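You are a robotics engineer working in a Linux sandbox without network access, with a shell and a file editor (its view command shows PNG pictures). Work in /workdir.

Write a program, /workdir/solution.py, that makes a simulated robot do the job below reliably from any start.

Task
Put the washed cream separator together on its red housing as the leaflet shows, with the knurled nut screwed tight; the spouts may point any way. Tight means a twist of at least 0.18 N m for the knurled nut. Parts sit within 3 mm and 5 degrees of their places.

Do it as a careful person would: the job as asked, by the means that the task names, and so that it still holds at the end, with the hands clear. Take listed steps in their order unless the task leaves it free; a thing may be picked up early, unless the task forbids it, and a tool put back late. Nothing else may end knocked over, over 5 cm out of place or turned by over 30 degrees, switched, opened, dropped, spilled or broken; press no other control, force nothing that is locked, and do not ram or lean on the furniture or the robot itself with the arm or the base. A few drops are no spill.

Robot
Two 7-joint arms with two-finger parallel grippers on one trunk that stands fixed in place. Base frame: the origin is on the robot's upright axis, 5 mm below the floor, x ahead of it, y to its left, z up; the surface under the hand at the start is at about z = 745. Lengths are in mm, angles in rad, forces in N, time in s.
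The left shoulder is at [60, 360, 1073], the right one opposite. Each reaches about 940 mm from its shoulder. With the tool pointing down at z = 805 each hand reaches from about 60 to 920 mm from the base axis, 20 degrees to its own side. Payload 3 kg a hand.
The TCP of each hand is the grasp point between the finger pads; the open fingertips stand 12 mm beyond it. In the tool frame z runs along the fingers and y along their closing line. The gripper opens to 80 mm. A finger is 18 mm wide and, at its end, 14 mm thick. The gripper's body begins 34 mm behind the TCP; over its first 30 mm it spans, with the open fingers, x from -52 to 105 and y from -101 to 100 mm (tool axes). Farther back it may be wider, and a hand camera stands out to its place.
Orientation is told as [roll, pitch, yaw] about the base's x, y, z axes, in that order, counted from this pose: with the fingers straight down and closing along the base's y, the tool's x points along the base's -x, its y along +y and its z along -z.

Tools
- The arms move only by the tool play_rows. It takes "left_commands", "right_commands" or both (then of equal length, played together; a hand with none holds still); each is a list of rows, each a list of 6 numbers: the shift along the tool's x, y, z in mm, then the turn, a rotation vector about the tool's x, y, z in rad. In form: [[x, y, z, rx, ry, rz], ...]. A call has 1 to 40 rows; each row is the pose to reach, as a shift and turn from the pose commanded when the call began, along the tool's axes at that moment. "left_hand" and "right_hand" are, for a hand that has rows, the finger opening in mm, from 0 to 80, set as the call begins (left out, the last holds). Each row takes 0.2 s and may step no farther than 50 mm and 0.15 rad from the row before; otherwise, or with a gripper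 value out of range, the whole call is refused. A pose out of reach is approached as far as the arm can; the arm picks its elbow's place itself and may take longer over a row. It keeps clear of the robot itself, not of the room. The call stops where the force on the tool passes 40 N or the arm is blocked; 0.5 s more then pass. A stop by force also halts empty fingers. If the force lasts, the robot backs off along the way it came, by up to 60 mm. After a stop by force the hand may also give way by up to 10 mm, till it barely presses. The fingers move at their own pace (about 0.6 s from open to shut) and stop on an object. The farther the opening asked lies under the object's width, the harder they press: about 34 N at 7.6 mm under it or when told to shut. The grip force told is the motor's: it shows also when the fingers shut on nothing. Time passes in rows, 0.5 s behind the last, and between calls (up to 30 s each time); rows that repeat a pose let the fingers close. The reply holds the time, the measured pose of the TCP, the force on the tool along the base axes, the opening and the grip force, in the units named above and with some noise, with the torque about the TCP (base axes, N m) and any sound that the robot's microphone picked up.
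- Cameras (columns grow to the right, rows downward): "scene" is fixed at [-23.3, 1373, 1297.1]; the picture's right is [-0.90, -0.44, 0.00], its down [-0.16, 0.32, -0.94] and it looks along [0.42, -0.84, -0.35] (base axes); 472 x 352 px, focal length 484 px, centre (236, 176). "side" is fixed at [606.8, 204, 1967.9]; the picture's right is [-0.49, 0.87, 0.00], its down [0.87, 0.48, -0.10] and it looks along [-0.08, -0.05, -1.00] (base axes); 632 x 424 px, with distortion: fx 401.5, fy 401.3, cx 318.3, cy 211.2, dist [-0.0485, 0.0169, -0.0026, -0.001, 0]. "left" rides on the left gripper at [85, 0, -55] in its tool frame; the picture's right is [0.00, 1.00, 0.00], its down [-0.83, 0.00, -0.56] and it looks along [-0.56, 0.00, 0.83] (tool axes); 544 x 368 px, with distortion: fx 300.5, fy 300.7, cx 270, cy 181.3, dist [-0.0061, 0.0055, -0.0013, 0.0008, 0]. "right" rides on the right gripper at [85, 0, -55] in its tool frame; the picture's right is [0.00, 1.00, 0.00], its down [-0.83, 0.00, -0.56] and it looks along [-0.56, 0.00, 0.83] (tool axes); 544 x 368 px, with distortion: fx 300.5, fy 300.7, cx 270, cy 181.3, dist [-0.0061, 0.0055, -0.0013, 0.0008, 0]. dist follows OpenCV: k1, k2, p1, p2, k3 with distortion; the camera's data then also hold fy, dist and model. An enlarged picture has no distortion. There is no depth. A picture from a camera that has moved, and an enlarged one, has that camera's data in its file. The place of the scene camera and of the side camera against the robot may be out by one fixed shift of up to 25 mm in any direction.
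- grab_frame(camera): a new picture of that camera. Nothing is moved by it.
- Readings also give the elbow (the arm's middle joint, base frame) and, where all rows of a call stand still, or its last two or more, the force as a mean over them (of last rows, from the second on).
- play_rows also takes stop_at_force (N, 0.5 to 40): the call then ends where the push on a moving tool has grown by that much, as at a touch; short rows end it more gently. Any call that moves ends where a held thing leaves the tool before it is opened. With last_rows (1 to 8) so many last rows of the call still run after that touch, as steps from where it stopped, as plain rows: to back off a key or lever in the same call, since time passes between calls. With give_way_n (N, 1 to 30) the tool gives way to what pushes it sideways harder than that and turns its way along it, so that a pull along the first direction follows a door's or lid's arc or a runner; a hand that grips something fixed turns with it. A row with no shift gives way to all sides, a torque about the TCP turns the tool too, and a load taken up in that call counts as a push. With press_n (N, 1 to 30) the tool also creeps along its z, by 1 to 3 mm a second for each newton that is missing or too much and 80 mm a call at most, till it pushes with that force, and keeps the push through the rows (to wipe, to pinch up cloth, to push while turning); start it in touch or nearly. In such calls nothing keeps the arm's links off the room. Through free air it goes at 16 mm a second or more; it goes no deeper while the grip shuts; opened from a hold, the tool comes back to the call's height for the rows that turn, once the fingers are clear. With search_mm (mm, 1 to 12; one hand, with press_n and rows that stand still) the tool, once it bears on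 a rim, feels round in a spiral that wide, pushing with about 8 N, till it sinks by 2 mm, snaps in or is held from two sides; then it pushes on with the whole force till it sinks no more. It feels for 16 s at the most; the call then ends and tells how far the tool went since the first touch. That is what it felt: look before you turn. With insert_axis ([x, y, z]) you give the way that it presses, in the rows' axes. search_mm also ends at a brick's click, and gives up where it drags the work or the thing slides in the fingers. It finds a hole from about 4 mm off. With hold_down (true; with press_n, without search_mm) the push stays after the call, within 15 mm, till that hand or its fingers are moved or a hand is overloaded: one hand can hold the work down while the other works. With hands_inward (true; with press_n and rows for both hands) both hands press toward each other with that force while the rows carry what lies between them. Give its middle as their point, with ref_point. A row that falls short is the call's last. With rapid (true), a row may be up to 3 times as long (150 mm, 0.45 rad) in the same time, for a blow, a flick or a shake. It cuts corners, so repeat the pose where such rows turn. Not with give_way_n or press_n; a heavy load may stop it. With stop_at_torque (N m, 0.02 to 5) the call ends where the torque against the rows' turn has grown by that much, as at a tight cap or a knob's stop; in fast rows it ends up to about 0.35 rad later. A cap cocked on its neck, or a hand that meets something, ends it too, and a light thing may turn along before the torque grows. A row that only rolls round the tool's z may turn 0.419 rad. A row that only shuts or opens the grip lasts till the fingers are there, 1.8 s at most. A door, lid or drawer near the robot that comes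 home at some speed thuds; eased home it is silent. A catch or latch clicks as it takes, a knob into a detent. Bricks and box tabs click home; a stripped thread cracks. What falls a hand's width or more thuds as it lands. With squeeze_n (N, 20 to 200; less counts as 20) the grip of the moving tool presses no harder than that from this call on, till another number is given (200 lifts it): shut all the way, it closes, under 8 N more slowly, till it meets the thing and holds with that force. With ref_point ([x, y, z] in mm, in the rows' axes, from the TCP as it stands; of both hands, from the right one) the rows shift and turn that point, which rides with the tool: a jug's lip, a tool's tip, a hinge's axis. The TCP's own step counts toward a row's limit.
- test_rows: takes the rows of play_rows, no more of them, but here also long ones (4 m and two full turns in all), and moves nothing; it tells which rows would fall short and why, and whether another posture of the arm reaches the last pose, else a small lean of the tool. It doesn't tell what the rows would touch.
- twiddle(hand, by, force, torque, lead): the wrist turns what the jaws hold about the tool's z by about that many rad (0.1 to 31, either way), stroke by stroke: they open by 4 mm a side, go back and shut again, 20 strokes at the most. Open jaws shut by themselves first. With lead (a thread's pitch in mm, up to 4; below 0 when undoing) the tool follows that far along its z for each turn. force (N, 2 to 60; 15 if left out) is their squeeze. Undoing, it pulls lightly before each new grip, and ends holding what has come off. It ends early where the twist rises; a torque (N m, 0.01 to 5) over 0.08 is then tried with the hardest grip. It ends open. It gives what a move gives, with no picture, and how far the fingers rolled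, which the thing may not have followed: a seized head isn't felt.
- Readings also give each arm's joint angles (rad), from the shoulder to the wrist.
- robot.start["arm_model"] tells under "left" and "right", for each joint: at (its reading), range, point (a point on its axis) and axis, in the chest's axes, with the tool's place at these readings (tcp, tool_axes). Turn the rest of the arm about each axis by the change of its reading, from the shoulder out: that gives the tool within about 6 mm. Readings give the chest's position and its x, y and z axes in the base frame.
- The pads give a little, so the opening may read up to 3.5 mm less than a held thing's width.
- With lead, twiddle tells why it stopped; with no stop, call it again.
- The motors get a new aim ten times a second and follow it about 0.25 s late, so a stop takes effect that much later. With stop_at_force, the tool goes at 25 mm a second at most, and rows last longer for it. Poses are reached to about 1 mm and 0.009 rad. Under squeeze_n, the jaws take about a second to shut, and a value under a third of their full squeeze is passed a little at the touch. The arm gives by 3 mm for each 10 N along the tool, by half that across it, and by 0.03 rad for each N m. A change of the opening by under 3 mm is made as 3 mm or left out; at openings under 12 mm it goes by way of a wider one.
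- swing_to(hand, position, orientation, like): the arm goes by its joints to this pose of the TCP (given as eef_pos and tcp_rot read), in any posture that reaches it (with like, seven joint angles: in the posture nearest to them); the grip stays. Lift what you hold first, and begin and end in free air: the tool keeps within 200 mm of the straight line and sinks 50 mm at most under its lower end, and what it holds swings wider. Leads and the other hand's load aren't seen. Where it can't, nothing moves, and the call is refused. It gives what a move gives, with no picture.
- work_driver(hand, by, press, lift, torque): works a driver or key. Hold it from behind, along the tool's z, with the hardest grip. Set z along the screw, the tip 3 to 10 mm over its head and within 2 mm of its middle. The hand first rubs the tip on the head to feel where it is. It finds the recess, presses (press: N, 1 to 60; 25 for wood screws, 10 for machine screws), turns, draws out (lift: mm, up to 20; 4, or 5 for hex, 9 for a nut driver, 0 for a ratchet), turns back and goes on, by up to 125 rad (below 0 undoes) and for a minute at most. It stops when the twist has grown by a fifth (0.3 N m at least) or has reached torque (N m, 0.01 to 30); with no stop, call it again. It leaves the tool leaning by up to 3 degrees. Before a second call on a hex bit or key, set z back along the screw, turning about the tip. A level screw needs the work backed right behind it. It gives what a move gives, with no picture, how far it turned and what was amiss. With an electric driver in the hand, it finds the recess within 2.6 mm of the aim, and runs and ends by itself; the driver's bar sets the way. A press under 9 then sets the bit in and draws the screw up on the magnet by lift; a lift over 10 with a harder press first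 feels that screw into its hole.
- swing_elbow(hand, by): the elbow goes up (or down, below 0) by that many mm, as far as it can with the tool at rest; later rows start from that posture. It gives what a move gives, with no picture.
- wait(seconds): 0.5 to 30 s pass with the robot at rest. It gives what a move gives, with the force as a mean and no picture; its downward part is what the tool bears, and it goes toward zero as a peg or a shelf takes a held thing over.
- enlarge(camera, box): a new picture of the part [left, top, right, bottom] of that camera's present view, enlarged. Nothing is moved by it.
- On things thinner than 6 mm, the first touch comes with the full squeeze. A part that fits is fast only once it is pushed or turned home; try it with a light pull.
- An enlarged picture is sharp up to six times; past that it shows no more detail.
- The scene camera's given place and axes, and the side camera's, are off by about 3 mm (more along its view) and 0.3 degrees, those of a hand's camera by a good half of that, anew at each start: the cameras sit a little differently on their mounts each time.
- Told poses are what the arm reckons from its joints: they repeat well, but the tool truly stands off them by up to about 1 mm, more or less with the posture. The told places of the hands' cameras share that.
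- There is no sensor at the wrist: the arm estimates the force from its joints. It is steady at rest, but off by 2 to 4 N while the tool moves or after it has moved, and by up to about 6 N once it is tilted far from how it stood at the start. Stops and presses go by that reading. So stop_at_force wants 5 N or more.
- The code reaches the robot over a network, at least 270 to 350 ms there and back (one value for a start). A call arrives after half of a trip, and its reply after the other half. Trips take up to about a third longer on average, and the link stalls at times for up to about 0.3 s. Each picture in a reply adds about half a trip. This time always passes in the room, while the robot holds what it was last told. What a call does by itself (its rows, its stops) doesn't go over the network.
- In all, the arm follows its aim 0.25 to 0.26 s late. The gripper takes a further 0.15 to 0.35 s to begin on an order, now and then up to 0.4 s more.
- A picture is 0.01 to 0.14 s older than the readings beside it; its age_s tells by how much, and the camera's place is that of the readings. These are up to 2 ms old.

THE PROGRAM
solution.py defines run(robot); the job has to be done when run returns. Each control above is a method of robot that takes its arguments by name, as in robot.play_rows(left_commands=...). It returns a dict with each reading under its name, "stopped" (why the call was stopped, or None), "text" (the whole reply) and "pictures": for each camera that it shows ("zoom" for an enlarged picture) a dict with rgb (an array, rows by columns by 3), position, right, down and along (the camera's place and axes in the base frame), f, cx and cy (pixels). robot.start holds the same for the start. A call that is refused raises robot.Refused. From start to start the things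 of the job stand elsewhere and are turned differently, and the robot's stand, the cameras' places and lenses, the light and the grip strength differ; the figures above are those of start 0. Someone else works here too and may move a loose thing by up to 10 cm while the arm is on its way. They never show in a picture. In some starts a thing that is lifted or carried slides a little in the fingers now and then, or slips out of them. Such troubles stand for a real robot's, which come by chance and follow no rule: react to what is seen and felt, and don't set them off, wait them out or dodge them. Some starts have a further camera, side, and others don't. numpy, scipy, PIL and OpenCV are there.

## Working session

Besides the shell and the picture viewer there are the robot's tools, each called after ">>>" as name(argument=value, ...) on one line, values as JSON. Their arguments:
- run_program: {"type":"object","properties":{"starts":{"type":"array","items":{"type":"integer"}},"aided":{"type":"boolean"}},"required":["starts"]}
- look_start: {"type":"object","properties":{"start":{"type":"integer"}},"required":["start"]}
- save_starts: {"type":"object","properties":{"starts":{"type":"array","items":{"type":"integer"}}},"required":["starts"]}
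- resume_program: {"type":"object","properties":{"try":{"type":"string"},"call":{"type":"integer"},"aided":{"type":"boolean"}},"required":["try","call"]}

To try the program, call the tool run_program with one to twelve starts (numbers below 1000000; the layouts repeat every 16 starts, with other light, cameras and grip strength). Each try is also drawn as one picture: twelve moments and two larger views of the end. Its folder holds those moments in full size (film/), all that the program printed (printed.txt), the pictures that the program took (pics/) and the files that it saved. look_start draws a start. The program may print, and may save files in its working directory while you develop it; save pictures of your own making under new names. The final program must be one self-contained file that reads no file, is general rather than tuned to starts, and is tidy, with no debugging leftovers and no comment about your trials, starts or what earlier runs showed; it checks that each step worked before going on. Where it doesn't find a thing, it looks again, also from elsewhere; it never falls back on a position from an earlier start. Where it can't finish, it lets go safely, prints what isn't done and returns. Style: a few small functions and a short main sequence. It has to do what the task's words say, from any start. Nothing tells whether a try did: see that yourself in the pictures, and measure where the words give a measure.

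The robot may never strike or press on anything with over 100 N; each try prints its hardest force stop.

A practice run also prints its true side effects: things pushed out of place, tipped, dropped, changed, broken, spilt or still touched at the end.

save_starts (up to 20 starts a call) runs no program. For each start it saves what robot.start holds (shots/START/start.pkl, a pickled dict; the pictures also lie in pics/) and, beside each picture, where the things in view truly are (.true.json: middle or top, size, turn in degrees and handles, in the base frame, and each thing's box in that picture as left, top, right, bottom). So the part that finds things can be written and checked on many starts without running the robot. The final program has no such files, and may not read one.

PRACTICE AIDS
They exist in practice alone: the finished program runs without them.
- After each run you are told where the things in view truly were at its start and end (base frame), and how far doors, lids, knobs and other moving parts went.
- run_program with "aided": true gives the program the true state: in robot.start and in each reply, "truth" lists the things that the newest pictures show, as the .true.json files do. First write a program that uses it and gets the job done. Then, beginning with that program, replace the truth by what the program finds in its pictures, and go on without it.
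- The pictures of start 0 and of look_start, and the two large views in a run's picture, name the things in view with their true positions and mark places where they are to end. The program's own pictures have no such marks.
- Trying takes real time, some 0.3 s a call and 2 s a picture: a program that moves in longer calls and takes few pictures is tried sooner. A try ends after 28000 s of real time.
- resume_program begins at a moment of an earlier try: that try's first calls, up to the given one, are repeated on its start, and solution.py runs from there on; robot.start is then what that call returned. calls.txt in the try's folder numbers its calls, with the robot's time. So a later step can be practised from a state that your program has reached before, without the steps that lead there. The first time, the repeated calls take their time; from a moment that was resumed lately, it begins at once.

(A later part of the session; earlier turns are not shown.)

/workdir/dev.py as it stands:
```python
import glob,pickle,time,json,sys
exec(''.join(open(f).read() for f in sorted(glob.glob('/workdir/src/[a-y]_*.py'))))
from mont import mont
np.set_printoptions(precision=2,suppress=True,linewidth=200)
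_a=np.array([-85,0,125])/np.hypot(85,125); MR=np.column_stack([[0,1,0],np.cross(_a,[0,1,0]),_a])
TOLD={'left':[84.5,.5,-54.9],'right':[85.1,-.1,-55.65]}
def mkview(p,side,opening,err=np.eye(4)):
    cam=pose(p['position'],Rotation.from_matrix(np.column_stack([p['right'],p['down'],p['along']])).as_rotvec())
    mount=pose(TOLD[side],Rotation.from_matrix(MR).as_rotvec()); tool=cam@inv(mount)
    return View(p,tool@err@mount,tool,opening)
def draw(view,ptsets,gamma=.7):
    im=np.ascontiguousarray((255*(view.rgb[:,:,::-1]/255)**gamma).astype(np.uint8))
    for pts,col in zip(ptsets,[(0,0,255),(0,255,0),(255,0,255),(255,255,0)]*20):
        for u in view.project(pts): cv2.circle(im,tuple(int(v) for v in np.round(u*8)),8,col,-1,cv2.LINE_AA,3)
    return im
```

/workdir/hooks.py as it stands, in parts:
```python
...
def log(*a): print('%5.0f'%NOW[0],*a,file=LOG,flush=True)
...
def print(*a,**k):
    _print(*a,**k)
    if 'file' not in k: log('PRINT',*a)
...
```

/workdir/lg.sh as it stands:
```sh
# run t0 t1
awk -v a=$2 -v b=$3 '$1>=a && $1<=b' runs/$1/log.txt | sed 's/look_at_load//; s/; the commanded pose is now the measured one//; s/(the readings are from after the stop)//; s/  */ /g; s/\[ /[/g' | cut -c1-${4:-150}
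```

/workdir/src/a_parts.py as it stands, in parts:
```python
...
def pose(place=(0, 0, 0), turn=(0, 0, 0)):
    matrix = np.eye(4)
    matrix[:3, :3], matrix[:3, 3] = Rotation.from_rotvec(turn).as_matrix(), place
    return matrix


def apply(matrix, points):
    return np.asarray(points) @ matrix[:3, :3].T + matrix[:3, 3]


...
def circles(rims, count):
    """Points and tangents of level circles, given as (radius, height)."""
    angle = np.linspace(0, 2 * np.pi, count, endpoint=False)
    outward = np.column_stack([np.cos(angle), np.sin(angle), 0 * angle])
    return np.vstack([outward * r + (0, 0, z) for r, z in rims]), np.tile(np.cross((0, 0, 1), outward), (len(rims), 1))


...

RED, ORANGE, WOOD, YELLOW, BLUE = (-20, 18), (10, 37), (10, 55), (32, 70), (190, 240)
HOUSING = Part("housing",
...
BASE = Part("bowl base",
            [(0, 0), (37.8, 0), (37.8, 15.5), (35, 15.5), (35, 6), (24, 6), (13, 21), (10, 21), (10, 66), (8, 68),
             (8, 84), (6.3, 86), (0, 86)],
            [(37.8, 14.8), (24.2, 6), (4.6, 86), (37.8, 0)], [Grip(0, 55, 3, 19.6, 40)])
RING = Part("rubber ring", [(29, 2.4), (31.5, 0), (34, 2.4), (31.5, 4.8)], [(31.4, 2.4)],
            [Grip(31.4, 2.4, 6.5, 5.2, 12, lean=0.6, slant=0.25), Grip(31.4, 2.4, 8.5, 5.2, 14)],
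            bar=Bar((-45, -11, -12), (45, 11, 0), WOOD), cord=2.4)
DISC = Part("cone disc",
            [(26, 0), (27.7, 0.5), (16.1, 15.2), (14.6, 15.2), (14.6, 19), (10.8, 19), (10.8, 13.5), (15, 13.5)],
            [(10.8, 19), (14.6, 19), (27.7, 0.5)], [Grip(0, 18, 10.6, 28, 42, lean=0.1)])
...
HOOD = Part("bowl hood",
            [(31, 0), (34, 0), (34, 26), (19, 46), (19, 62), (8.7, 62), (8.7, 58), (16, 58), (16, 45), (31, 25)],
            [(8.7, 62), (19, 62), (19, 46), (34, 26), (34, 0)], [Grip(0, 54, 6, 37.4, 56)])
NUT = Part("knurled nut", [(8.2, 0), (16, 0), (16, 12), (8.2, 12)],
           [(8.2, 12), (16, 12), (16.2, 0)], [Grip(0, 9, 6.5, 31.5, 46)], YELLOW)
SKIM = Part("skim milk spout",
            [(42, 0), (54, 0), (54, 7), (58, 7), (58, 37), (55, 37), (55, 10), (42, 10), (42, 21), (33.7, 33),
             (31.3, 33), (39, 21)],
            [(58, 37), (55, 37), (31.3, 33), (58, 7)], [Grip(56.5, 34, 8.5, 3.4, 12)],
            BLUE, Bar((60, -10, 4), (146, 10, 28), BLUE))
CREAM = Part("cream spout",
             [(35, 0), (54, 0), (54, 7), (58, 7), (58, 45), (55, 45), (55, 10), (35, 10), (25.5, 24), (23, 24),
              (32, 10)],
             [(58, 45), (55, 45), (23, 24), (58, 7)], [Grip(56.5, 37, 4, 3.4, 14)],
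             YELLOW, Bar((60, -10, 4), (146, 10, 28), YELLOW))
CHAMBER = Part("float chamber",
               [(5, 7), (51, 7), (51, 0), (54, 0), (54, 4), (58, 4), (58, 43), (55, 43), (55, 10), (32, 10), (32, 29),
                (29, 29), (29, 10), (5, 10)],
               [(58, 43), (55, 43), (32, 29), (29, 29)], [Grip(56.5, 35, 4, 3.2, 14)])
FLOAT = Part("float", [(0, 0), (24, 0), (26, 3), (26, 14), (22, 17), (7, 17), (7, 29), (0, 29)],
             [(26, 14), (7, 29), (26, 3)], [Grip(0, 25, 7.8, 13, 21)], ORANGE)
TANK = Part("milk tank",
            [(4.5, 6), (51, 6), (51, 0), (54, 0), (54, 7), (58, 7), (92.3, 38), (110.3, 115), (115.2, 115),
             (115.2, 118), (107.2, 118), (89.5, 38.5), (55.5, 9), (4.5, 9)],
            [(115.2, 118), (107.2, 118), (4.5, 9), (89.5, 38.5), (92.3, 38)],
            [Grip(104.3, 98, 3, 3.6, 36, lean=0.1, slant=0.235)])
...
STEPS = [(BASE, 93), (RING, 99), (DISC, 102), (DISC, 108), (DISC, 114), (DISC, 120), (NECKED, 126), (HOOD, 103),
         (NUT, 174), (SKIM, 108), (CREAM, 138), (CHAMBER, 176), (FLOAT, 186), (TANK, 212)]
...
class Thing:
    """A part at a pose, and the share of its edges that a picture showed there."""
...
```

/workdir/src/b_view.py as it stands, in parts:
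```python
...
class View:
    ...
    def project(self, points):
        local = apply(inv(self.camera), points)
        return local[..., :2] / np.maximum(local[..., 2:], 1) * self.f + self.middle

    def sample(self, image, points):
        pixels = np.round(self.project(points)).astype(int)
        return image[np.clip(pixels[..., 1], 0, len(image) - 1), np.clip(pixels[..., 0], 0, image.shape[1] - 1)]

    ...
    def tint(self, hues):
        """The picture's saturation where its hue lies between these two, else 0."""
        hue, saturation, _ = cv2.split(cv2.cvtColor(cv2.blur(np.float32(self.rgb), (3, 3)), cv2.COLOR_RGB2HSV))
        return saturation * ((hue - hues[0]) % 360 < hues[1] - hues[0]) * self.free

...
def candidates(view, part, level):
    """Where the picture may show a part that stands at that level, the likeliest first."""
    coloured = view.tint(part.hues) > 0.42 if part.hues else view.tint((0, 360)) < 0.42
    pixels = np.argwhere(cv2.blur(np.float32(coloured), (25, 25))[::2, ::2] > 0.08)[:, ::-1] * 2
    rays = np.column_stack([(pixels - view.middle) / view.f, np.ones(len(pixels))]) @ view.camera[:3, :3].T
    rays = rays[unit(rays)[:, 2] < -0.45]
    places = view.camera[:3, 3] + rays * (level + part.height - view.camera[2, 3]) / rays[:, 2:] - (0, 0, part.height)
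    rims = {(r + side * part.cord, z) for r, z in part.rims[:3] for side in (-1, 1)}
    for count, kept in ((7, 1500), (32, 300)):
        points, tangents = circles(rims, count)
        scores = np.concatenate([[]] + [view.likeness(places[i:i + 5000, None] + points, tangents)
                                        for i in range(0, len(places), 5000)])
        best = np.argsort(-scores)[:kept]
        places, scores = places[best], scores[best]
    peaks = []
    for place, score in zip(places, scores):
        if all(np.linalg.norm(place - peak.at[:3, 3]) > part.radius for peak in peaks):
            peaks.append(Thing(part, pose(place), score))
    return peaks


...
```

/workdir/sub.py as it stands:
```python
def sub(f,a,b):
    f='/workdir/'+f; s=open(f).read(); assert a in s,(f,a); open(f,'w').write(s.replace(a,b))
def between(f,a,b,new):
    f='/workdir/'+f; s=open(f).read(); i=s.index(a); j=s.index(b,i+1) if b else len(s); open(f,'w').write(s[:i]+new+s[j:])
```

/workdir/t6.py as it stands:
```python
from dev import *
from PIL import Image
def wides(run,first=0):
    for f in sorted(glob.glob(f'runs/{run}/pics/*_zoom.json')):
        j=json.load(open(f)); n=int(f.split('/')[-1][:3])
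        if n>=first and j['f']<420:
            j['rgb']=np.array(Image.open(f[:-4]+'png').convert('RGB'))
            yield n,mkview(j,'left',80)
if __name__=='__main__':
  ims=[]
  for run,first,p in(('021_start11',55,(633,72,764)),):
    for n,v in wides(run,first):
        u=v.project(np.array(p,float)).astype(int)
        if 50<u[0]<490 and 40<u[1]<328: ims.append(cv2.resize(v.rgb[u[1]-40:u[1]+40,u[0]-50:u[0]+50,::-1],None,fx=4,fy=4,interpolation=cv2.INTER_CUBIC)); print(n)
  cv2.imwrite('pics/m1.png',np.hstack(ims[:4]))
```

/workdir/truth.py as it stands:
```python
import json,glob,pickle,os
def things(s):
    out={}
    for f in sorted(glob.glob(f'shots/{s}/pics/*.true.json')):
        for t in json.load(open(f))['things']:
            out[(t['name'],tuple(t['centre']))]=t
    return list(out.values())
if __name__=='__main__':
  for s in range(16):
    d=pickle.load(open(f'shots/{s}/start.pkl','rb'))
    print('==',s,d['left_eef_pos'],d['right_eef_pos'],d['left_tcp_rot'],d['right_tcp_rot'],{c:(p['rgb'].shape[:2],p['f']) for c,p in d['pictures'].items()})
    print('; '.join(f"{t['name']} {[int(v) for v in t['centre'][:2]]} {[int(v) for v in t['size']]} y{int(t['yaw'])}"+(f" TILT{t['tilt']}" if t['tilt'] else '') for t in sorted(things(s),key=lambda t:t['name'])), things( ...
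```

>>> run_program(starts=[40,41,45,46,47,48,49,50,51,52,53,54])

```text
start 40: the program ran to its end; ended at 896 s after 515 calls; force stops 0; side effects: none; picture: runs/032_start40/film.png
truly, at the start (base frame, mm): bowl base middle [579.0, 104.0, 792.0], turned 9.0 degrees; rubber ring middle [828.0, 237.0, 763.0], turned -103.0 degrees; cone disc middle [537.0, -24.0, 758.0], turned 154.0 degrees; cone disc middle [507.0, -128.0, 758.0], turned -34.0 degrees; cone disc middle [560.0, -232.0, 758.0], turned -75.0 degrees; cone disc middle [568.0, -364.0, 758.0], turned 51.0 degrees; necked disc middle [626.0, 13.0, 765.0], turned -108.0 degrees; bowl hood middle [504.0, 553.0, 780.0], turned -6.0 degrees; skim milk spout middle [825.0, -39.0, 767.0], turned 15.0 degrees; cream spout middle [762.0, -259.0, 771.0], turned 78.0 degrees; float chamber middle [566.0, 295.0, 770.0], turned -97.0 degrees; float middle [519.0, 439.0, 763.0], turned -31.0 degrees; milk tank middle [806.0, 511.0, 808.0], turned 14.0 degrees; knurled nut middle [635.0, -135.0, 755.0], turned -87.0 degrees
truly, at the end (base frame, mm): bowl base middle [719.0, 104.0, 885.0], turned 157.0 degrees; rubber ring middle [719.0, 104.0, 850.0], turned 13.0 degrees; cone disc middle [718.0, 104.0, 860.0], turned -41.0 degrees; cone disc middle [719.0, 104.0, 866.0], turned 136.0 degrees; cone disc middle [718.0, 104.0, 878.0], turned -130.0 degrees; necked disc middle [718.0, 104.0, 891.0], turned 4.0 degrees; bowl hood middle [719.0, 104.0, 883.0], turned 92.0 degrees; skim milk spout middle [763.0, 103.0, 875.0], turned -2.0 degrees; cream spout middle [737.0, 144.0, 909.0], turned 65.0 degrees; float chamber middle [719.0, 105.0, 946.0], turned -125.0 degrees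; float middle [719.0, 104.0, 949.0], turned -61.0 degrees; milk tank middle [718.0, 104.0, 1020.0], turned -18.0 degrees; knurled nut middle [719.0, 104.0, 920.0], turned 42.0 degrees
The separator is put together.

start 41: the program ran to its end; ended at 843 s after 465 calls; force stops 0; side effects: none; picture: runs/032_start41/film.png
truly, at the start (base frame, mm): bowl base middle [540.0, 42.0, 790.0], turned 59.0 degrees; rubber ring middle [822.0, 66.0, 761.0], turned -80.0 degrees; cone disc middle [559.0, -182.0, 757.0], turned 167.0 degrees; cone disc middle [586.0, -90.0, 757.0], turned -20.0 degrees; cone disc middle [459.0, -241.0, 757.0], turned -38.0 degrees; cone disc middle [466.0, -492.0, 757.0], turned 57.0 degrees; necked disc middle [793.0, -91.0, 764.0], turned -58.0 degrees; bowl hood middle [615.0, 463.0, 778.0], turned -161.0 degrees; skim milk spout middle [742.0, -252.0, 766.0], turned -97.0 degrees; cream spout middle [625.0, -346.0, 770.0], turned 83.0 degrees; float chamber middle [584.0, 177.0, 769.0], turned -93.0 degrees; float middle [557.0, 305.0, 762.0], turned 80.0 degrees; milk tank middle [821.0, 413.0, 806.0], turned 6.0 degrees; knurled nut middle [529.0, -324.0, 753.0], turned 19.0 degrees; ring rest middle [822.0, 66.0, 753.0], turned 10.0 degrees
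truly, at the end (base frame, mm): bowl base middle [690.0, -5.0, 883.0], turned 56.0 degrees; rubber ring middle [690.0, -6.0, 848.0], turned -124.0 degrees; cone disc middle [690.0, -5.0, 865.0], turned 171.0 degrees; cone disc middle [690.0, -5.0, 859.0], turned -37.0 degrees; cone disc middle [690.0, -5.0, 871.0], turned -29.0 degrees; cone disc middle [690.0, -5.0, 877.0], turned 99.0 degrees; necked disc middle [690.0, -5.0, 890.0], turned -142.0 degrees; bowl hood middle [690.0, -5.0, 882.0], turned 153.0 degrees; skim milk spout middle [687.0, -49.0, 874.0], turned -94.0 degrees; cream spout middle [722.0, 26.0, 908.0], turned 44.0 degrees; float chamber middle [691.0, -5.0, 945.0], turned -119.0 degrees; float middle [690.0, -4.0, 948.0], turned 56.0 degrees; milk tank middle [691.0, -5.0, 1018.0], turned -28.0 degrees; knurled nut middle [690.0, -5.0, 919.0], turned 38.0 degrees
The separator is put together.

start 45: the program ran to its end; ended at 878 s after 491 calls; force stops 0; side effects: none; picture: runs/032_start45/film.png
truly, at the start (base frame, mm): bowl base middle [386.0, 10.0, 782.0], turned 9.0 degrees; rubber ring middle [695.0, 125.0, 754.0], turned -86.0 degrees; cone disc middle [347.0, -158.0, 749.0], turned 18.0 degrees; cone disc middle [362.0, -255.0, 749.0], turned 104.0 degrees; cone disc middle [387.0, -350.0, 749.0], turned -95.0 degrees; cone disc middle [356.0, -427.0, 749.0], turned -96.0 degrees; necked disc middle [457.0, -175.0, 756.0], turned 10.0 degrees; bowl hood middle [472.0, 483.0, 771.0], turned -102.0 degrees; skim milk spout middle [644.0, -266.0, 758.0], turned -91.0 degrees; cream spout middle [502.0, -336.0, 762.0], turned 91.0 degrees; float chamber middle [397.0, 185.0, 761.0], turned 114.0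 degrees; float middle [478.0, 386.0, 754.0], turned 0.0 degrees; milk tank middle [680.0, 341.0, 798.0], turned 81.0 degrees; knurled nut middle [611.0, -110.0, 745.0], turned 51.0 degrees; ring rest middle [695.0, 125.0, 745.0], turned 4.0 degrees; leaflet middle [893.0, -288.0, 872.0], turned -93.0 degrees
truly, at the end (base frame, mm): bowl base middle [532.0, -9.0, 875.0], turned -139.0 degrees; rubber ring middle [532.0, -9.0, 841.0], turned 92.0 degrees; cone disc middle [532.0, -9.0, 851.0], turned -130.0 degrees; cone disc middle [532.0, -9.0, 857.0], turned -32.0 degrees; cone disc middle [532.0, -9.0, 863.0], turned 149.0 degrees; cone disc middle [532.0, -9.0, 869.0], turned 162.0 degrees; necked disc middle [532.0, -8.0, 882.0], turned -133.0 degrees; bowl hood middle [532.0, -9.0, 874.0], turned 53.0 degrees; skim milk spout middle [548.0, -49.0, 866.0], turned -68.0 degrees; cream spout middle [488.0, -2.0, 900.0], turned 172.0 degrees; float chamber middle [531.0, -9.0, 937.0], turned 89.0 degrees; float middle [531.0, -9.0, 940.0], turned -42.0 degrees; milk tank middle [532.0, -9.0, 1010.0], turned 44.0 degrees; knurled nut middle [532.0, -9.0, 911.0], turned -176.0 degrees
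cone disc: the cone disc is no longer where it was
The separator is put together.

start 46: the program ran to its end; ended at 904 s after 494 calls; force stops 1, the hardest at 40 N; side effects: none; picture: runs/032_start46/film.png
truly, at the start (base frame, mm): bowl base middle [380.0, -204.0, 788.0], turned 90.0 degrees; rubber ring middle [721.0, -52.0, 759.0], turned -72.0 degrees; cone disc middle [493.0, -334.0, 755.0], turned -26.0 degrees; cone disc middle [478.0, -712.0, 755.0], turned 66.0 degrees; cone disc middle [388.0, -528.0, 755.0], turned 94.0 degrees; cone disc middle [437.0, -615.0, 755.0], turned 138.0 degrees; necked disc middle [632.0, -111.0, 762.0], turned 5.0 degrees; bowl hood middle [344.0, 172.0, 777.0], turned -40.0 degrees; skim milk spout middle [642.0, -389.0, 764.0], turned -83.0 degrees; cream spout middle [550.0, -507.0, 768.0], turned 97.0 degrees; float chamber middle [360.0, -38.0, 767.0], turned -81.0 degrees; float middle [292.0, 353.0, 760.0], turned 73.0 degrees; milk tank middle [610.0, 220.0, 804.0], turned -16.0 degrees; knurled nut middle [720.0, -196.0, 751.0], turned 178.0 degrees; ring rest middle [721.0, -52.0, 751.0], turned 18.0 degrees
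truly, at the end (base frame, mm): bowl base middle [536.0, -161.0, 881.0], turned -132.0 degrees; rubber ring middle [536.0, -161.0, 846.0], turned 68.0 degrees; cone disc middle [536.0, -161.0, 857.0], turned 106.0 degrees; cone disc middle [536.0, -161.0, 875.0], turned -89.0 degrees; cone disc middle [536.0, -161.0, 863.0], turned -72.0 degrees; cone disc middle [536.0, -161.0, 869.0], turned 4.0 degrees; necked disc middle [536.0, -161.0, 888.0], turned -120.0 degrees; skim milk spout middle [572.0, -185.0, 872.0], turned -34.0 degrees; cream spout middle [498.0, -184.0, 906.0], turned -148.0 degrees; float chamber middle [536.0, -160.0, 943.0], turned -76.0 degrees; float middle [535.0, -159.0, 946.0], turned 28.0 degrees; milk tank middle [536.0, -160.0, 1016.0], turned -50.0 degrees; knurled nut middle [536.0, -161.0, 917.0], turned -42.0 degrees
cone disc: the cone disc is no longer where it was
cone disc: stopped in row 1 (right hand): the force on the tool passed its limit at 40 N (the readings are from after the stop); the commanded pose is now the measured one
The separator is put together.

start 47: the program ran to its end; ended at 992 s after 534 calls; force stops 0; side effects: none; picture: runs/032_start47/film.png
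truly, at the start (base frame, mm): bowl base middle [570.0, 71.0, 774.0], turned 137.0 degrees; rubber ring middle [875.0, 243.0, 745.0], turned -94.0 degrees; cone disc middle [607.0, -68.0, 740.0], turned 139.0 degrees; cone disc middle [588.0, -183.0, 740.0], turned -74.0 degrees; cone disc middle [670.0, -310.0, 740.0], turned -72.0 degrees; cone disc middle [644.0, -443.0, 740.0], turned -167.0 degrees; necked disc middle [687.0, -156.0, 747.0], turned -123.0 degrees; bowl hood middle [541.0, 356.0, 762.0], turned 123.0 degrees; skim milk spout middle [875.0, -192.0, 749.0], turned -84.0 degrees; cream spout middle [782.0, -310.0, 753.0], turned 96.0 degrees; float chamber middle [707.0, 176.0, 752.0], turned 128.0 degrees; float middle [534.0, 470.0, 745.0], turned 8.0 degrees; milk tank middle [775.0, 455.0, 790.0], turned -128.0 degrees; knurled nut middle [781.0, -176.0, 737.0], turned -84.0 degrees
truly, at the end (base frame, mm): bowl base middle [769.0, 38.0, 867.0], turned -99.0 degrees; rubber ring middle [769.0, 37.0, 832.0], turned 28.0 degrees; cone disc middle [769.0, 37.0, 842.0], turned -87.0 degrees; cone disc middle [769.0, 37.0, 848.0], turned 81.0 degrees; cone disc middle [769.0, 37.0, 854.0], turned 73.0 degrees; cone disc middle [769.0, 38.0, 860.0], turned -12.0 degrees; necked disc middle [769.0, 37.0, 873.0], turned 7.0 degrees; bowl hood middle [769.0, 37.0, 865.0], turned -143.0 degrees; skim milk spout middle [803.0, 9.0, 857.0], turned -41.0 degrees; cream spout middle [727.0, 25.0, 891.0], turned -164.0 degrees; float chamber middle [769.0, 37.0, 928.0], turned 119.0 degrees; float middle [770.0, 38.0, 931.0], turned -30.0 degrees; milk tank middle [769.0, 37.0, 1002.0], turned -174.0 degrees; knurled nut middle [769.0, 38.0, 903.0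], turned 14.0 degrees
The separator is put together.

start 48: the program ran to its end; ended at 900 s after 493 calls; force stops 0; side effects: none; picture: runs/032_start48/film.png
truly, at the start (base frame, mm): bowl base middle [355.0, 213.0, 788.0], turned -92.0 degrees; rubber ring middle [713.0, 274.0, 759.0], turned -90.0 degrees; cone disc middle [417.0, 93.0, 754.0], turned 5.0 degrees; cone disc middle [545.0, -368.0, 754.0], turned 120.0 degrees; cone disc middle [365.0, -117.0, 754.0], turned -76.0 degrees; cone disc middle [359.0, -216.0, 754.0], turned -20.0 degrees; necked disc middle [374.0, -8.0, 761.0], turned 154.0 degrees; bowl hood middle [348.0, 664.0, 776.0], turned 97.0 degrees; skim milk spout middle [645.0, -44.0, 763.0], turned -87.0 degrees; cream spout middle [540.0, -139.0, 767.0], turned 94.0 degrees; float chamber middle [441.0, 362.0, 766.0], turned -64.0 degrees; float middle [455.0, 516.0, 759.0], turned 28.0 degrees; milk tank middle [715.0, 556.0, 804.0], turned 108.0 degrees; knurled nut middle [544.0, 51.0, 751.0], turned -90.0 degrees; leaflet middle [856.0, -161.0, 877.0], turned -96.0 degrees; ring rest middle [713.0, 274.0, 751.0], turned 0.0 degrees
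truly, at the end (base frame, mm): bowl base middle [552.0, 190.0, 881.0], turned 60.0 degrees; rubber ring middle [553.0, 190.0, 846.0], turned 56.0 degrees; cone disc middle [552.0, 190.0, 856.0], turned 139.0 degrees; cone disc middle [552.0, 190.0, 862.0], turned 79.0 degrees; cone disc middle [552.0, 190.0, 868.0], turned 147.0 degrees; necked disc middle [552.0, 190.0, 887.0], turned -61.0 degrees; bowl hood middle [552.0, 190.0, 879.0], turned 176.0 degrees; skim milk spout middle [566.0, 148.0, 871.0], turned -71.0 degrees; cream spout middle [508.0, 190.0, 905.0], turned 179.0 degrees; float chamber middle [552.0, 189.0, 942.0], turned -97.0 degrees; float middle [551.0, 189.0, 945.0], turned -12.0 degrees; milk tank middle [552.0, 189.0, 1016.0], turned 72.0 degrees; knurled nut middle [552.0, 190.0, 916.0], turned -47.0 degrees
The separator is put together.

start 49: the program ran to its end; ended at 906 s after 497 calls; force stops 0; side effects: none; picture: runs/032_start49/film.png
truly, at the start (base frame, mm): bowl base middle [305.0, 0.0, 786.0], turned -92.0 degrees; rubber ring middle [689.0, 99.0, 757.0], turned -109.0 degrees; cone disc middle [400.0, -112.0, 753.0], turned 55.0 degrees; cone disc middle [288.0, -156.0, 753.0], turned -45.0 degrees; cone disc middle [335.0, -322.0, 753.0], turned -84.0 degrees; cone disc middle [342.0, -448.0, 753.0], turned -12.0 degrees; necked disc middle [574.0, -74.0, 760.0], turned 95.0 degrees; bowl hood middle [292.0, 378.0, 775.0], turned 102.0 degrees; skim milk spout middle [539.0, -226.0, 762.0], turned -92.0 degrees; cream spout middle [512.0, -446.0, 766.0], turned 149.0 degrees; float chamber middle [292.0, 175.0, 765.0], turned 29.0 degrees; float middle [301.0, 478.0, 758.0], turned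 -28.0 degrees; milk tank middle [500.0, 400.0, 802.0], turned -95.0 degrees; knurled nut middle [363.0, -221.0, 749.0], turned -106.0 degrees; leaflet middle [769.0, -288.0, 876.0], turned -94.0 degrees; ring rest middle [689.0, 99.0, 749.0], turned -19.0 degrees
truly, at the end (base frame, mm): bowl base middle [469.0, 16.0, 879.0], turned 93.0 degrees; rubber ring middle [469.0, 15.0, 844.0], turned 72.0 degrees; cone disc middle [470.0, 15.0, 855.0], turned -101.0 degrees; cone disc middle [470.0, 16.0, 861.0], turned 175.0 degrees; cone disc middle [470.0, 16.0, 867.0], turned 145.0 degrees; cone disc middle [470.0, 16.0, 873.0], turned -112.0 degrees; necked disc middle [469.0, 16.0, 886.0], turned -123.0 degrees; bowl hood middle [469.0, 16.0, 878.0], turned -102.0 degrees; skim milk spout middle [484.0, -26.0, 870.0], turned -70.0 degrees; cream spout middle [427.0, 0.0, 904.0], turned -160.0 degrees; float chamber middle [469.0, 14.0, 941.0], turned 57.0 degrees; float middle [468.0, 14.0, 944.0], turned -77.0 degrees; milk tank middle [469.0, 15.0, 1014.0], turned -153.0 degrees; knurled nut middle [469.0, 16.0, 915.0], turned 88.0 degrees
cream spout: stopped in row 6 (right hand): the held thing left the tool; the commanded pose is now the measured one
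The separator is put together.

start 50: the program ran to its end; ended at 853 s after 482 calls; force stops 0; side effects: none; picture: runs/032_start50/film.png
truly, at the start (base frame, mm): bowl base middle [503.0, 69.0, 785.0], turned -79.0 degrees; rubber ring middle [869.0, 189.0, 756.0], turned -71.0 degrees; cone disc middle [541.0, -50.0, 752.0], turned 166.0 degrees; cone disc middle [588.0, -463.0, 752.0], turned -43.0 degrees; cone disc middle [502.0, -234.0, 752.0], turned 172.0 degrees; cone disc middle [555.0, -322.0, 752.0], turned -77.0 degrees; necked disc middle [620.0, -160.0, 759.0], turned -143.0 degrees; bowl hood middle [476.0, 429.0, 774.0], turned -35.0 degrees; skim milk spout middle [795.0, -111.0, 761.0], turned -63.0 degrees; cream spout middle [735.0, -373.0, 765.0], turned -102.0 degrees; float chamber middle [596.0, 266.0, 764.0], turned -111.0 degrees; float middle [433.0, 189.0, 757.0], turned -23.0 degrees; milk tank middle [809.0, 481.0, 801.0], turned -82.0 degrees; knurled nut middle [656.0, -33.0, 748.0], turned 35.0 degrees
truly, at the end (base frame, mm): bowl base middle [677.0, 95.0, 878.0], turned -171.0 degrees; rubber ring middle [677.0, 95.0, 843.0], turned 134.0 degrees; cone disc middle [676.0, 95.0, 854.0], turned 68.0 degrees; cone disc middle [677.0, 95.0, 872.0], turned -99.0 degrees; cone disc middle [677.0, 95.0, 860.0], turned 89.0 degrees; cone disc middle [677.0, 95.0, 866.0], turned -149.0 degrees; necked disc middle [677.0, 95.0, 885.0], turned 132.0 degrees; bowl hood middle [676.0, 95.0, 877.0], turned -171.0 degrees; skim milk spout middle [712.0, 70.0, 869.0], turned -35.0 degrees; cream spout middle [692.0, 55.0, 903.0], turned -68.0 degrees; float chamber middle [676.0, 95.0, 940.0], turned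 -138.0 degrees; float middle [676.0, 94.0, 943.0], turned -18.0 degrees; milk tank middle [676.0, 95.0, 1013.0], turned -115.0 degrees; knurled nut middle [677.0, 95.0, 914.0], turned -93.0 degrees
The separator is put together.

start 51: the program ran to its end; ended at 990 s after 526 calls; force stops 1, the hardest at 40 N; side effects: none; picture: runs/032_start51/film.png
truly, at the start (base frame, mm): bowl base middle [567.0, -136.0, 774.0], turned 31.0 degrees; rubber ring middle [828.0, -7.0, 746.0], turned -67.0 degrees; cone disc middle [582.0, -300.0, 741.0], turned -2.0 degrees; cone disc middle [477.0, -238.0, 741.0], turned 27.0 degrees; cone disc middle [495.0, -459.0, 741.0], turned -164.0 degrees; cone disc middle [484.0, -623.0, 741.0], turned -79.0 degrees; necked disc middle [682.0, -293.0, 748.0], turned -164.0 degrees; bowl hood middle [605.0, 297.0, 763.0], turned -81.0 degrees; skim milk spout middle [788.0, -402.0, 750.0], turned -96.0 degrees; cream spout middle [668.0, -458.0, 754.0], turned 86.0 degrees; float chamber middle [565.0, 29.0, 753.0], turned -176.0 degrees; float middle [633.0, 174.0, 746.0], turned -76.0 degrees; milk tank middle [869.0, 254.0, 790.0], turned -64.0 degrees; knurled nut middle [564.0, -554.0, 737.0], turned 160.0 degrees
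truly, at the end (base frame, mm): bowl base middle [717.0, -114.0, 867.0], turned -45.0 degrees; rubber ring middle [718.0, -115.0, 833.0], turned -79.0 degrees; cone disc middle [718.0, -114.0, 843.0], turned -46.0 degrees; cone disc middle [717.0, -114.0, 849.0], turned -40.0 degrees; cone disc middle [717.0, -114.0, 855.0], turned 157.0 degrees; cone disc middle [718.0, -114.0, 861.0], turned -99.0 degrees; necked disc middle [717.0, -114.0, 874.0], turned 124.0 degrees; bowl hood middle [717.0, -114.0, 866.0], turned -180.0 degrees; skim milk spout middle [717.0, -158.0, 858.0], turned -90.0 degrees; cream spout middle [668.0, -458.0, 754.0], turned 86.0 degrees; float chamber middle [565.0, 29.0, 753.0], turned -176.0 degrees; float middle [633.0, 174.0, 746.0], turned -76.0 degrees; milk tank middle [869.0, 254.0, 790.0], turned -64.0 degrees; knurled nut middle [717.0, -114.0, 903.0], turned 108.0 degrees
cone disc: stopped in row 1 (right hand): the force on the tool passed its limit at 40 N (the readings are from after the stop); the commanded pose is now the measured one
cone disc: the cone disc is no longer where it was
Stopped: the cream spout could not be put in its place. Not put on: cream spout, float chamber, float, milk tank

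start 52: the program ran to its end; ended at 515 s after 278 calls; force stops 0; side effects: sep disc on the floor; picture: runs/032_start52/film.png
truly, at the start (base frame, mm): bowl base middle [306.0, 76.0, 793.0], turned -177.0 degrees; rubber ring middle [604.0, 181.0, 764.0], turned -86.0 degrees; cone disc middle [430.0, -114.0, 759.0], turned 138.0 degrees; cone disc middle [332.0, -140.0, 759.0], turned 21.0 degrees; cone disc middle [375.0, -241.0, 759.0], turned -114.0 degrees; cone disc middle [316.0, -384.0, 759.0], turned 146.0 degrees; necked disc middle [435.0, 160.0, 766.0], turned -99.0 degrees; bowl hood middle [477.0, 539.0, 781.0], turned -139.0 degrees; skim milk spout middle [651.0, -149.0, 768.0], turned 1.0 degrees; cream spout middle [544.0, -447.0, 772.0], turned -98.0 degrees; float chamber middle [455.0, 269.0, 771.0], turned -101.0 degrees; float middle [345.0, 365.0, 764.0], turned -91.0 degrees; milk tank middle [714.0, 408.0, 809.0], turned -32.0 degrees; knurled nut middle [419.0, 96.0, 756.0], turned -180.0 degrees; ring rest middle [604.0, 181.0, 756.0], turned 4.0 degrees; leaflet middle [898.0, -225.0, 882.0], turned -103.0 degrees
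truly, at the end (base frame, mm): bowl base middle [532.0, 25.0, 886.0], turned -163.0 degrees; rubber ring middle [532.0, 26.0, 851.0], turned -146.0 degrees; cone disc middle [46.0, -324.0, 19.0], turned 155.0 degrees; cone disc middle [533.0, 25.0, 861.0], turned 21.0 degrees; cone disc middle [532.0, 25.0, 867.0], turned -95.0 degrees; cone disc middle [532.0, 25.0, 873.0], turned -166.0 degrees; necked disc middle [435.0, 160.0, 766.0], turned -99.0 degrees; bowl hood middle [477.0, 539.0, 781.0], turned -139.0 degrees; skim milk spout middle [651.0, -149.0, 768.0], turned 1.0 degrees; cream spout middle [544.0, -447.0, 772.0], turned -98.0 degrees; float chamber middle [455.0, 269.0, 771.0], turned -101.0 degrees; float middle [345.0, 365.0, 764.0], turned -91.0 degrees; milk tank middle [714.0, 408.0, 809.0], turned -32.0 degrees; knurled nut middle [419.0, 96.0, 756.0], turned -180.0 degrees
cone disc: stopped in row 12 (right hand): the held thing left the tool; the commanded pose is now the measured one
cone disc: stopped in row 12 (right hand): the held thing left the tool; the commanded pose is now the measured one
Stopped: the cone disc could not be put in its place. Not put on: cone disc, necked disc, bowl hood, knurled nut, skim milk spout, cream spout, float chamber, float, milk tank

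start 53: the program ran to its end; ended at 856 s after 470 calls; force stops 0; side effects: none; picture: runs/032_start53/film.png
truly, at the start (base frame, mm): bowl base middle [400.0, -1.0, 783.0], turned 157.0 degrees; rubber ring middle [691.0, 128.0, 754.0], turned -52.0 degrees; cone disc middle [532.0, 152.0, 749.0], turned -26.0 degrees; cone disc middle [365.0, -203.0, 749.0], turned 107.0 degrees; cone disc middle [492.0, -322.0, 749.0], turned -138.0 degrees; cone disc middle [386.0, -341.0, 749.0], turned -132.0 degrees; necked disc middle [518.0, -210.0, 756.0], turned -57.0 degrees; bowl hood middle [371.0, 475.0, 771.0], turned 180.0 degrees; skim milk spout middle [641.0, -246.0, 758.0], turned -91.0 degrees; cream spout middle [643.0, -461.0, 762.0], turned 19.0 degrees; float chamber middle [417.0, 129.0, 761.0], turned -83.0 degrees; float middle [360.0, 267.0, 754.0], turned 13.0 degrees; milk tank middle [551.0, 398.0, 799.0], turned -173.0 degrees; knurled nut middle [447.0, -555.0, 746.0], turned -109.0 degrees; ring rest middle [691.0, 128.0, 746.0], turned 38.0 degrees; leaflet middle [901.0, -261.0, 872.0], turned -77.0 degrees
truly, at the end (base frame, mm): bowl base middle [571.0, -19.0, 876.0], turned 31.0 degrees; rubber ring middle [571.0, -19.0, 841.0], turned 135.0 degrees; cone disc middle [572.0, -19.0, 851.0], turned -152.0 degrees; cone disc middle [572.0, -19.0, 857.0], turned -1.0 degrees; cone disc middle [572.0, -19.0, 863.0], turned 136.0 degrees; cone disc middle [572.0, -19.0, 869.0], turned 144.0 degrees; necked disc middle [571.0, -19.0, 882.0], turned -156.0 degrees; bowl hood middle [572.0, -19.0, 874.0], turned 23.0 degrees; skim milk spout middle [572.0, -63.0, 866.0], turned -88.0 degrees; cream spout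 middle [599.0, 15.0, 900.0], turned 50.0 degrees; float chamber middle [571.0, -20.0, 937.0], turned -101.0 degrees; float middle [571.0, -20.0, 940.0], turned -21.0 degrees; milk tank middle [571.0, -20.0, 1011.0], turned 133.0 degrees; knurled nut middle [571.0, -19.0, 911.0], turned -177.0 degrees
The separator is put together.

start 54: the program ran to its end; ended at 872 s after 497 calls; force stops 0; side effects: none; picture: runs/032_start54/film.png
truly, at the start (base frame, mm): bowl base middle [575.0, 12.0, 790.0], turned 81.0 degrees; rubber ring middle [868.0, 59.0, 762.0], turned -67.0 degrees; cone disc middle [617.0, -95.0, 757.0], turned 137.0 degrees; cone disc middle [552.0, -232.0, 757.0], turned -81.0 degrees; cone disc middle [596.0, -350.0, 757.0], turned -102.0 degrees; cone disc middle [707.0, -525.0, 757.0], turned -76.0 degrees; necked disc middle [639.0, -210.0, 764.0], turned -94.0 degrees; bowl hood middle [632.0, 374.0, 779.0], turned 103.0 degrees; skim milk spout middle [848.0, -266.0, 766.0], turned -92.0 degrees; cream spout middle [732.0, -359.0, 770.0], turned 91.0 degrees; float chamber middle [575.0, 161.0, 769.0], turned -98.0 degrees; float middle [694.0, 196.0, 762.0], turned 168.0 degrees; milk tank middle [882.0, 389.0, 806.0], turned -74.0 degrees; knurled nut middle [746.0, -206.0, 753.0], turned -97.0 degrees
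truly, at the end (base frame, mm): bowl base middle [751.0, -13.0, 883.0], turned -56.0 degrees; rubber ring middle [751.0, -13.0, 849.0], turned -117.0 degrees; cone disc middle [752.0, -13.0, 859.0], turned 10.0 degrees; cone disc middle [752.0, -13.0, 865.0], turned 161.0 degrees; cone disc middle [752.0, -12.0, 871.0], turned 154.0 degrees; cone disc middle [752.0, -13.0, 877.0], turned 138.0 degrees; necked disc middle [752.0, -13.0, 890.0], turned 151.0 degrees; bowl hood middle [751.0, -12.0, 882.0], turned -56.0 degrees; skim milk spout middle [788.0, -37.0, 874.0], turned -33.0 degrees; cream spout middle [709.0, -22.0, 908.0], turned -168.0 degrees; float chamber middle [752.0, -12.0, 945.0], turned -54.0 degrees; float middle [752.0, -12.0, 948.0], turned 154.0 degrees; milk tank middle [752.0, -13.0, 1018.0], turned -118.0 degrees; knurled nut middle [751.0, -13.0, 919.0], turned 121.0 degrees
float chamber: the float chamber is no longer where it was
The separator is put together.
```

```bash
cd /workdir && grep "scan.*cream" runs/032_start51/log.txt | sed 's/  */ /g' | awk '{print $1,$2,$6,$7,$8,$9,$(NF-2)}' | head -8; for s in 46 51; do t=$(grep "TROUBLE" runs/032_start$s/log.txt | head -1 | awk '{print $1}'); sh lg.sh 032_start$s $((t-22)) $((t+3)) 230 | grep -v scan; done; grep -B1 TROUBLE runs/032_start52/log.txt | sed 's/; the commanded pose is now the measured one//;s/  */ /g' | cut -c1-200
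```

```text
36 v15 [ 665.8 -500.1 730.4] 0.97
36 v19 [ 665.7 -500.1 730.5] 0.98
69 v21 [ 666. -500.8 729.2] 0.97
91 v27 [ 666. -500.5 729.9] 0.98
91 v30 [ 666. -500.5 729.9] 0.98
145 v36 [ 666.4 -500.4 730.6] 0.97
145 v40 [ 666.4 -500.3 730.6] 0.97
163 v41 [ 665.8 -500.4 729.5] 0.97
 244 v43 approach<take cone disc [412.4 -535.3 744.4] tilt 0.0 d [-0.9 0.1 2.2] q 0.88 op 41.9
 253 feel left 0.6 [-0. -0.4 -0.3] [0.2 1.9 -1.4]
 254 TROUBLE right stopped in row 1 (right hand): the force on the tool passed its limit at 40 N [412.6 -535. 773.2] goal [412.5 -534.8 773.5] [-0.5 1.7 -2. ] 28.1 [-0.9 0.3 0.3 2.7 -0.6 0.2 0.7]
 256 feel left 0.4 [0. -0.3 -0.3] [-0.6 1.8 -2. ]
 304 v64 check_seat<bring rubber ring [718.5 -113.6 829.5] tilt 0.4 d [0.5 -0.2 -0.8] q 0.89 op 12.3
 304 SEAT rubber ring True cpu 116
 304 PLAN cone disc [582.4 -298.1] ('right', 'cost 0.20', 'rolls 0.00 0.00', 'lean 0.00')
 310 fold left took 1.9 None [-0.2 -0.2 0.2] [-0. -0.8 -0.1 2.6 -0. 1.3 -0.1]
 315 v65 approach<take cone disc [581.8 -300. 730.3] tilt 0.0 d [-0.6 -1.9 -0. ] q 0.95 op 42.8
 321 feel left 0.2 [0.3 0.2 0.2] [2. -0.5 -0.8]
 324 TROUBLE right stopped in row 1 (right hand): the force on the tool passed its limit at 40 N [582.2 -299.3 758.7] goal [582. -300. 758.5] [1.5 1.2 0. ] 27.7 [0.1 0.5 0. 2.3 -0.1 0.3 0. ]
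 165 v31 look_at_load<take cone disc [ 429.6 -113.9 770.8] tilt 0.3 d [-0.3 -0.2 0.5] q 0.99 op 27.6
 165 TROUBLE right stopped in row 12 (right hand): the held thing left the tool [462.2 -70.3 976.5] goal [532.4 24.6 976.2] [-0.4 -0.1 -0.2] 0.0 [ 0.3 -0. 0.3 2.4 0. 0.8 0. ]
--
 216 v38 look_at_load<take cone disc [458.9 -67.3 770.6] tilt 0.2 d [ 0.5 0.3 -0.4] q 1.00 op 27.9
 216 TROUBLE right stopped in row 12 (right hand): the held thing left the tool [495.2 -22.2 977. ] goal [530.8 23.3 976.4] [-0.4 -0.7 -0.2] 0.0 [ 0.4 0.1 0.3 2.3 -0. 0.7 -0.1]
```

```bash
cd /workdir && python - <<'E'
from t6 import *
ims=[];t=Thing(CREAM,pose((666,-500.5,731),(0,0,np.radians(86))))
P=np.array(list(product(np.arange(60,146,4),(-8,0,8),[16])))
for n,v in wides('032_start51'):
    u=v.project(np.array((668,-430,750.))).astype(int)
    if 90<u[0]<450 and 70<u[1]<298 and len(ims)<4:
        ims.append(cv2.resize(v.rgb[u[1]-70:u[1]+70,u[0]-90:u[0]+90,::-1],None,fx=2,fy=2,interpolation=cv2.INTER_CUBIC))
        hsv=cv2.cvtColor(cv2.blur(np.float32(v.rgb),(3,3)),cv2.COLOR_RGB2HSV); S=v.sample(hsv,apply(t.at,P))
        print(n,np.percentile(S,[10,50,90],axis=0).T.round(2).tolist(),np.mean(v.sample(v.tint(YELLOW),apply(t.at,P))>.3))
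cv2.imwrite('pics/m1.png',np.hstack(ims))
E
```

```text
29 [[68.89, 73.67, 78.32], [0.46, 0.58, 0.66], [138.28, 208.33, 233.83]] 0.3333333333333333
49 [[69.2, 71.43, 74.81], [0.54, 0.61, 0.65], [145.67, 188.78, 218.94]] 0.24242424242424243
62 [[69.69, 73.2, 78.04], [0.47, 0.58, 0.63], [152.44, 181.06, 222.56]] 0.15151515151515152
93 [[70.13, 73.13, 77.94], [0.46, 0.58, 0.63], [130.94, 216.17, 242.17]] 0.07575757575757576
```

View /workdir/pics/m1.png

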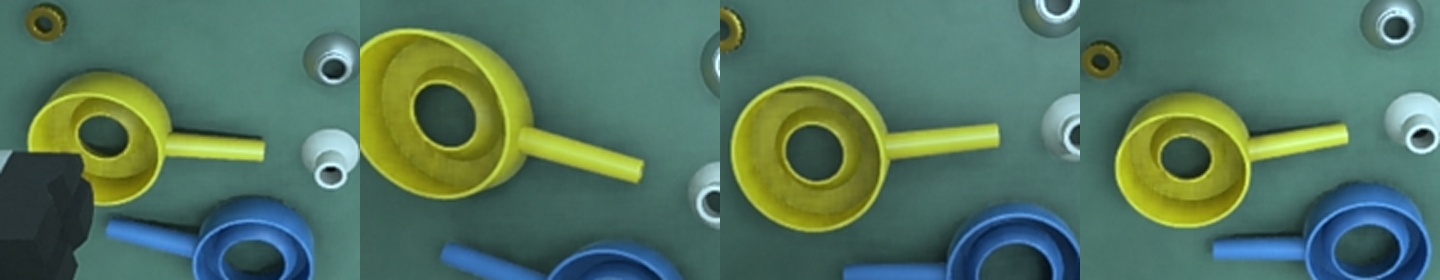

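```bash
cd /workdir && cat > t11.py <<'E'
from t6 import *
from truth import things
from collections import defaultdict
BY={p.name:p for p,_ in STEPS}; D=defaultdict(list); done=set()
import re
for run in sorted(glob.glob('runs/0[23]*_start*')):
    s=int(run.split('start')[1])
    if s in done or not glob.glob(run+'/log.txt') or run[5:8] in('023','025','026','027','030','031'): continue
    done.add(s); T=things(s%16); R=defaultdict(list)
    l=[l for l in open(run+'/log.txt') if 'follow_rim' in l and 'housing' in l][0]
    hx=np.array(re.findall(r'\[([^\]]*)\]',l)[0].split(),float); z=hx[2]
    items=[('housing',pose(hx),circles([(57,110)],24)[0])]
    for t in T:
        p=BY.get(t['name']); a=pose((*t['centre'][:2],z),(0,0,np.radians(t['yaw'])))
        if p in(SKIM,CREAM): a=a@pose((-44,0,0)); items+=[(p.name[:5]+'pipe',a,np.array([(x,0,16) for x in range(64,140,4)])),(p.name[:5],a,circles([(48,10)],24)[0])]
        elif p in(NUT,FLOAT,DISC,HOOD,TANK,CHAMBER,BASE): items.append((p.name,a,circles([{NUT:(12,11),FLOAT:(15,17),DISC:(20,10),HOOD:(25,38),TANK:(60,12),CHAMBER:(40,10),BASE:(26,6)}[p]],24)[0]))
        elif p is RING: items.append(('rest',a,np.array([(0,y,12) for y in range(-20,20,2)])))
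    for n,v in wides(run[5:]):
        if n>45: break
        side=v.camera[1,3]>0
        for name,a,P in items:
            u=v.project(apply(a,P))
            if (u>5).all() and (u<(535,360)).all() and v.sample(v.free,apply(a,P)).all(): R[name,side].append(np.median(v.sample(v.rgb,apply(a,P)),axis=0))
        R['median',side].append(np.median(v.rgb[v.free],axis=0))
    for (name,side),c in R.items(): D[name].append((s,side,np.median(c,axis=0)))
pickle.dump(dict(D),open('/tmp/col.pkl','wb'))
for name,L in D.items():
    H=cv2.cvtColor(np.float32([[c for _,_,c in L]]),cv2.COLOR_RGB2HSV)[0]; H[:,0]=(H[:,0]+60)%360-60
    print(f'{name:14s}{len(L):4d} hue',np.percentile(H[:,0],[0,3,50,97,100]).round(),'sat',np.percentile(H[:,1],[0,3,50,97,100]))
E
python t11.py
```

```text
bowl base       86 hue [-60. -45.  63. 266. 289.] sat [0.01 0.02 0.07 0.16 0.26]
bowl hood       51 hue [ 30.  40. 103. 168. 177.] sat [0.04 0.04 0.13 0.21 0.3 ]
float chamber   60 hue [-16.   4.  42. 247. 282.] sat [0.01 0.03 0.1  0.23 0.25]
float           56 hue [15. 18. 22. 35. 40.] sat [0.45 0.47 0.63 0.78 0.79]
median         102 hue [ 35.  43. 102. 169. 185.] sat [0.04 0.08 0.14 0.29 0.31]
housing         24 hue [-0.  0.  5. 10. 11.] sat [0.58 0.59 0.69 0.76 0.77]
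rest            62 hue [20. 24. 30. 38. 69.] sat [0.33 0.41 0.53 0.6  0.62]
cone disc       79 hue [ 23.  39.  96. 174. 200.] sat [0.03 0.05 0.14 0.22 0.27]
milk tank       48 hue [ -2.   4.  46. 169. 197.] sat [0.03 0.04 0.1  0.19 0.21]
knurled nut     72 hue [33. 36. 44. 52. 63.] sat [0.46 0.52 0.71 0.82 0.88]
skim pipe       61 hue [204. 205. 212. 218. 221.] sat [0.39 0.46 0.57 0.67 0.67]
skim            45 hue [204. 204. 210. 219. 238.] sat [0.32 0.47 0.66 0.74 0.77]
creampipe       52 hue [41. 41. 48. 55. 73.] sat [0.53 0.56 0.73 0.88 0.92]
cream           43 hue [39. 39. 45. 49. 50.] sat [0.76 0.77 0.88 0.97 1.  ]
```

```bash
cd /workdir && cat > e2.py <<'E'
from sub import *
sub('src/a_parts.py',"(-20, 18), (10, 37), (10, 55), (32, 70), (190, 240)","(-30, 28), (3, 52), (8, 80), (26, 92), (188, 255)")
f=[f for f in('src/a_parts.py','src/b_view.py') if 'view.tint(part.hues) > 0.42' in open(f).read()][0]
sub(f,"view.tint(part.hues) > 0.42","view.tint(part.hues) > 0.35")
E
python e2.py; cat t7.py | head -30; cat t8.py | head -30
```

```text
from t6 import *
from t5 import mkbench
from multiprocessing import Pool
def one(s):
    o=[]; r=f'022_start{s}'
    ls=[l for l in open(f'runs/{r}/log.txt') if 'PLAN' in l and 'spout' in l]
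    tab=float([l for l in open(f'runs/{r}/log.txt') if 'measure_stack' in l][0].split(']')[0].split()[-1])
    tr={t.part:np.degrees(yaw_of(t.at)) for t in mkbench(s%16).loose}
    for p,l in zip((SKIM,CREAM),ls):
        xy=[float(x) for x in l.split('[')[1].split(']')[0].split()]; o.append('| true %d:'%tr.get(p,999))
        for n,v in wides(r):
            if v.tool[2,3]<1100 or n>80: continue
            t=Thing(p,pose((*xy,tab)))
            if len(rim_points(v,t)[0])>=80 and any(apart(c.at,t.at)<15 and c.support>.5 for c in candidates(v,p,745)):
                a=along_bar(v,t); o.append('%d'%np.degrees(yaw_of(a.at)) if a else 'None')
    return f'{s} '+' '.join(o)
print('\n'.join(Pool(6).map(one,range(19,31))))
from sv import *
for f in sorted(glob.glob('runs/02[0-4]_start*/log.txt')):
    r=f.split('/')[1]; sk=None
    for l in open(f):
        if ' v' not in l[:10]: 
            if 'TROUBLE' in l and sk is not None and 'limit' in l: print('   ',r,l[:100].strip())
            continue
        n=l.split()[1][1:]
        if 'follow_rim<line_up skim' in l: sk=get(r,n)[1][-1].at
        if 'lower_on_seat cream' in l: v,b=get(r,n); c=b[-1].at; tool=v.tool
        if 'check_seat<bring cream' in l and c is not None:
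            e=get(r,n)[1][-1].at
            print(r,'held rel',(c-sk)[:3,3]-(0,0,30),'yaws %4d %4d'%(np.degrees(yaw_of(sk)),np.degrees(yaw_of(c))),'lean %.2f'%(np.pi-tilt_of(tool)),'grip-pipe %4d'%np.degrees(np.arctan2(*(inv(c)@tool)[1::-1,3])),'after',((e-sk)[:3,3]-(0,0,30)).round(1),'TILT' if tilt_of(e)>.05 else ''); c=None
```

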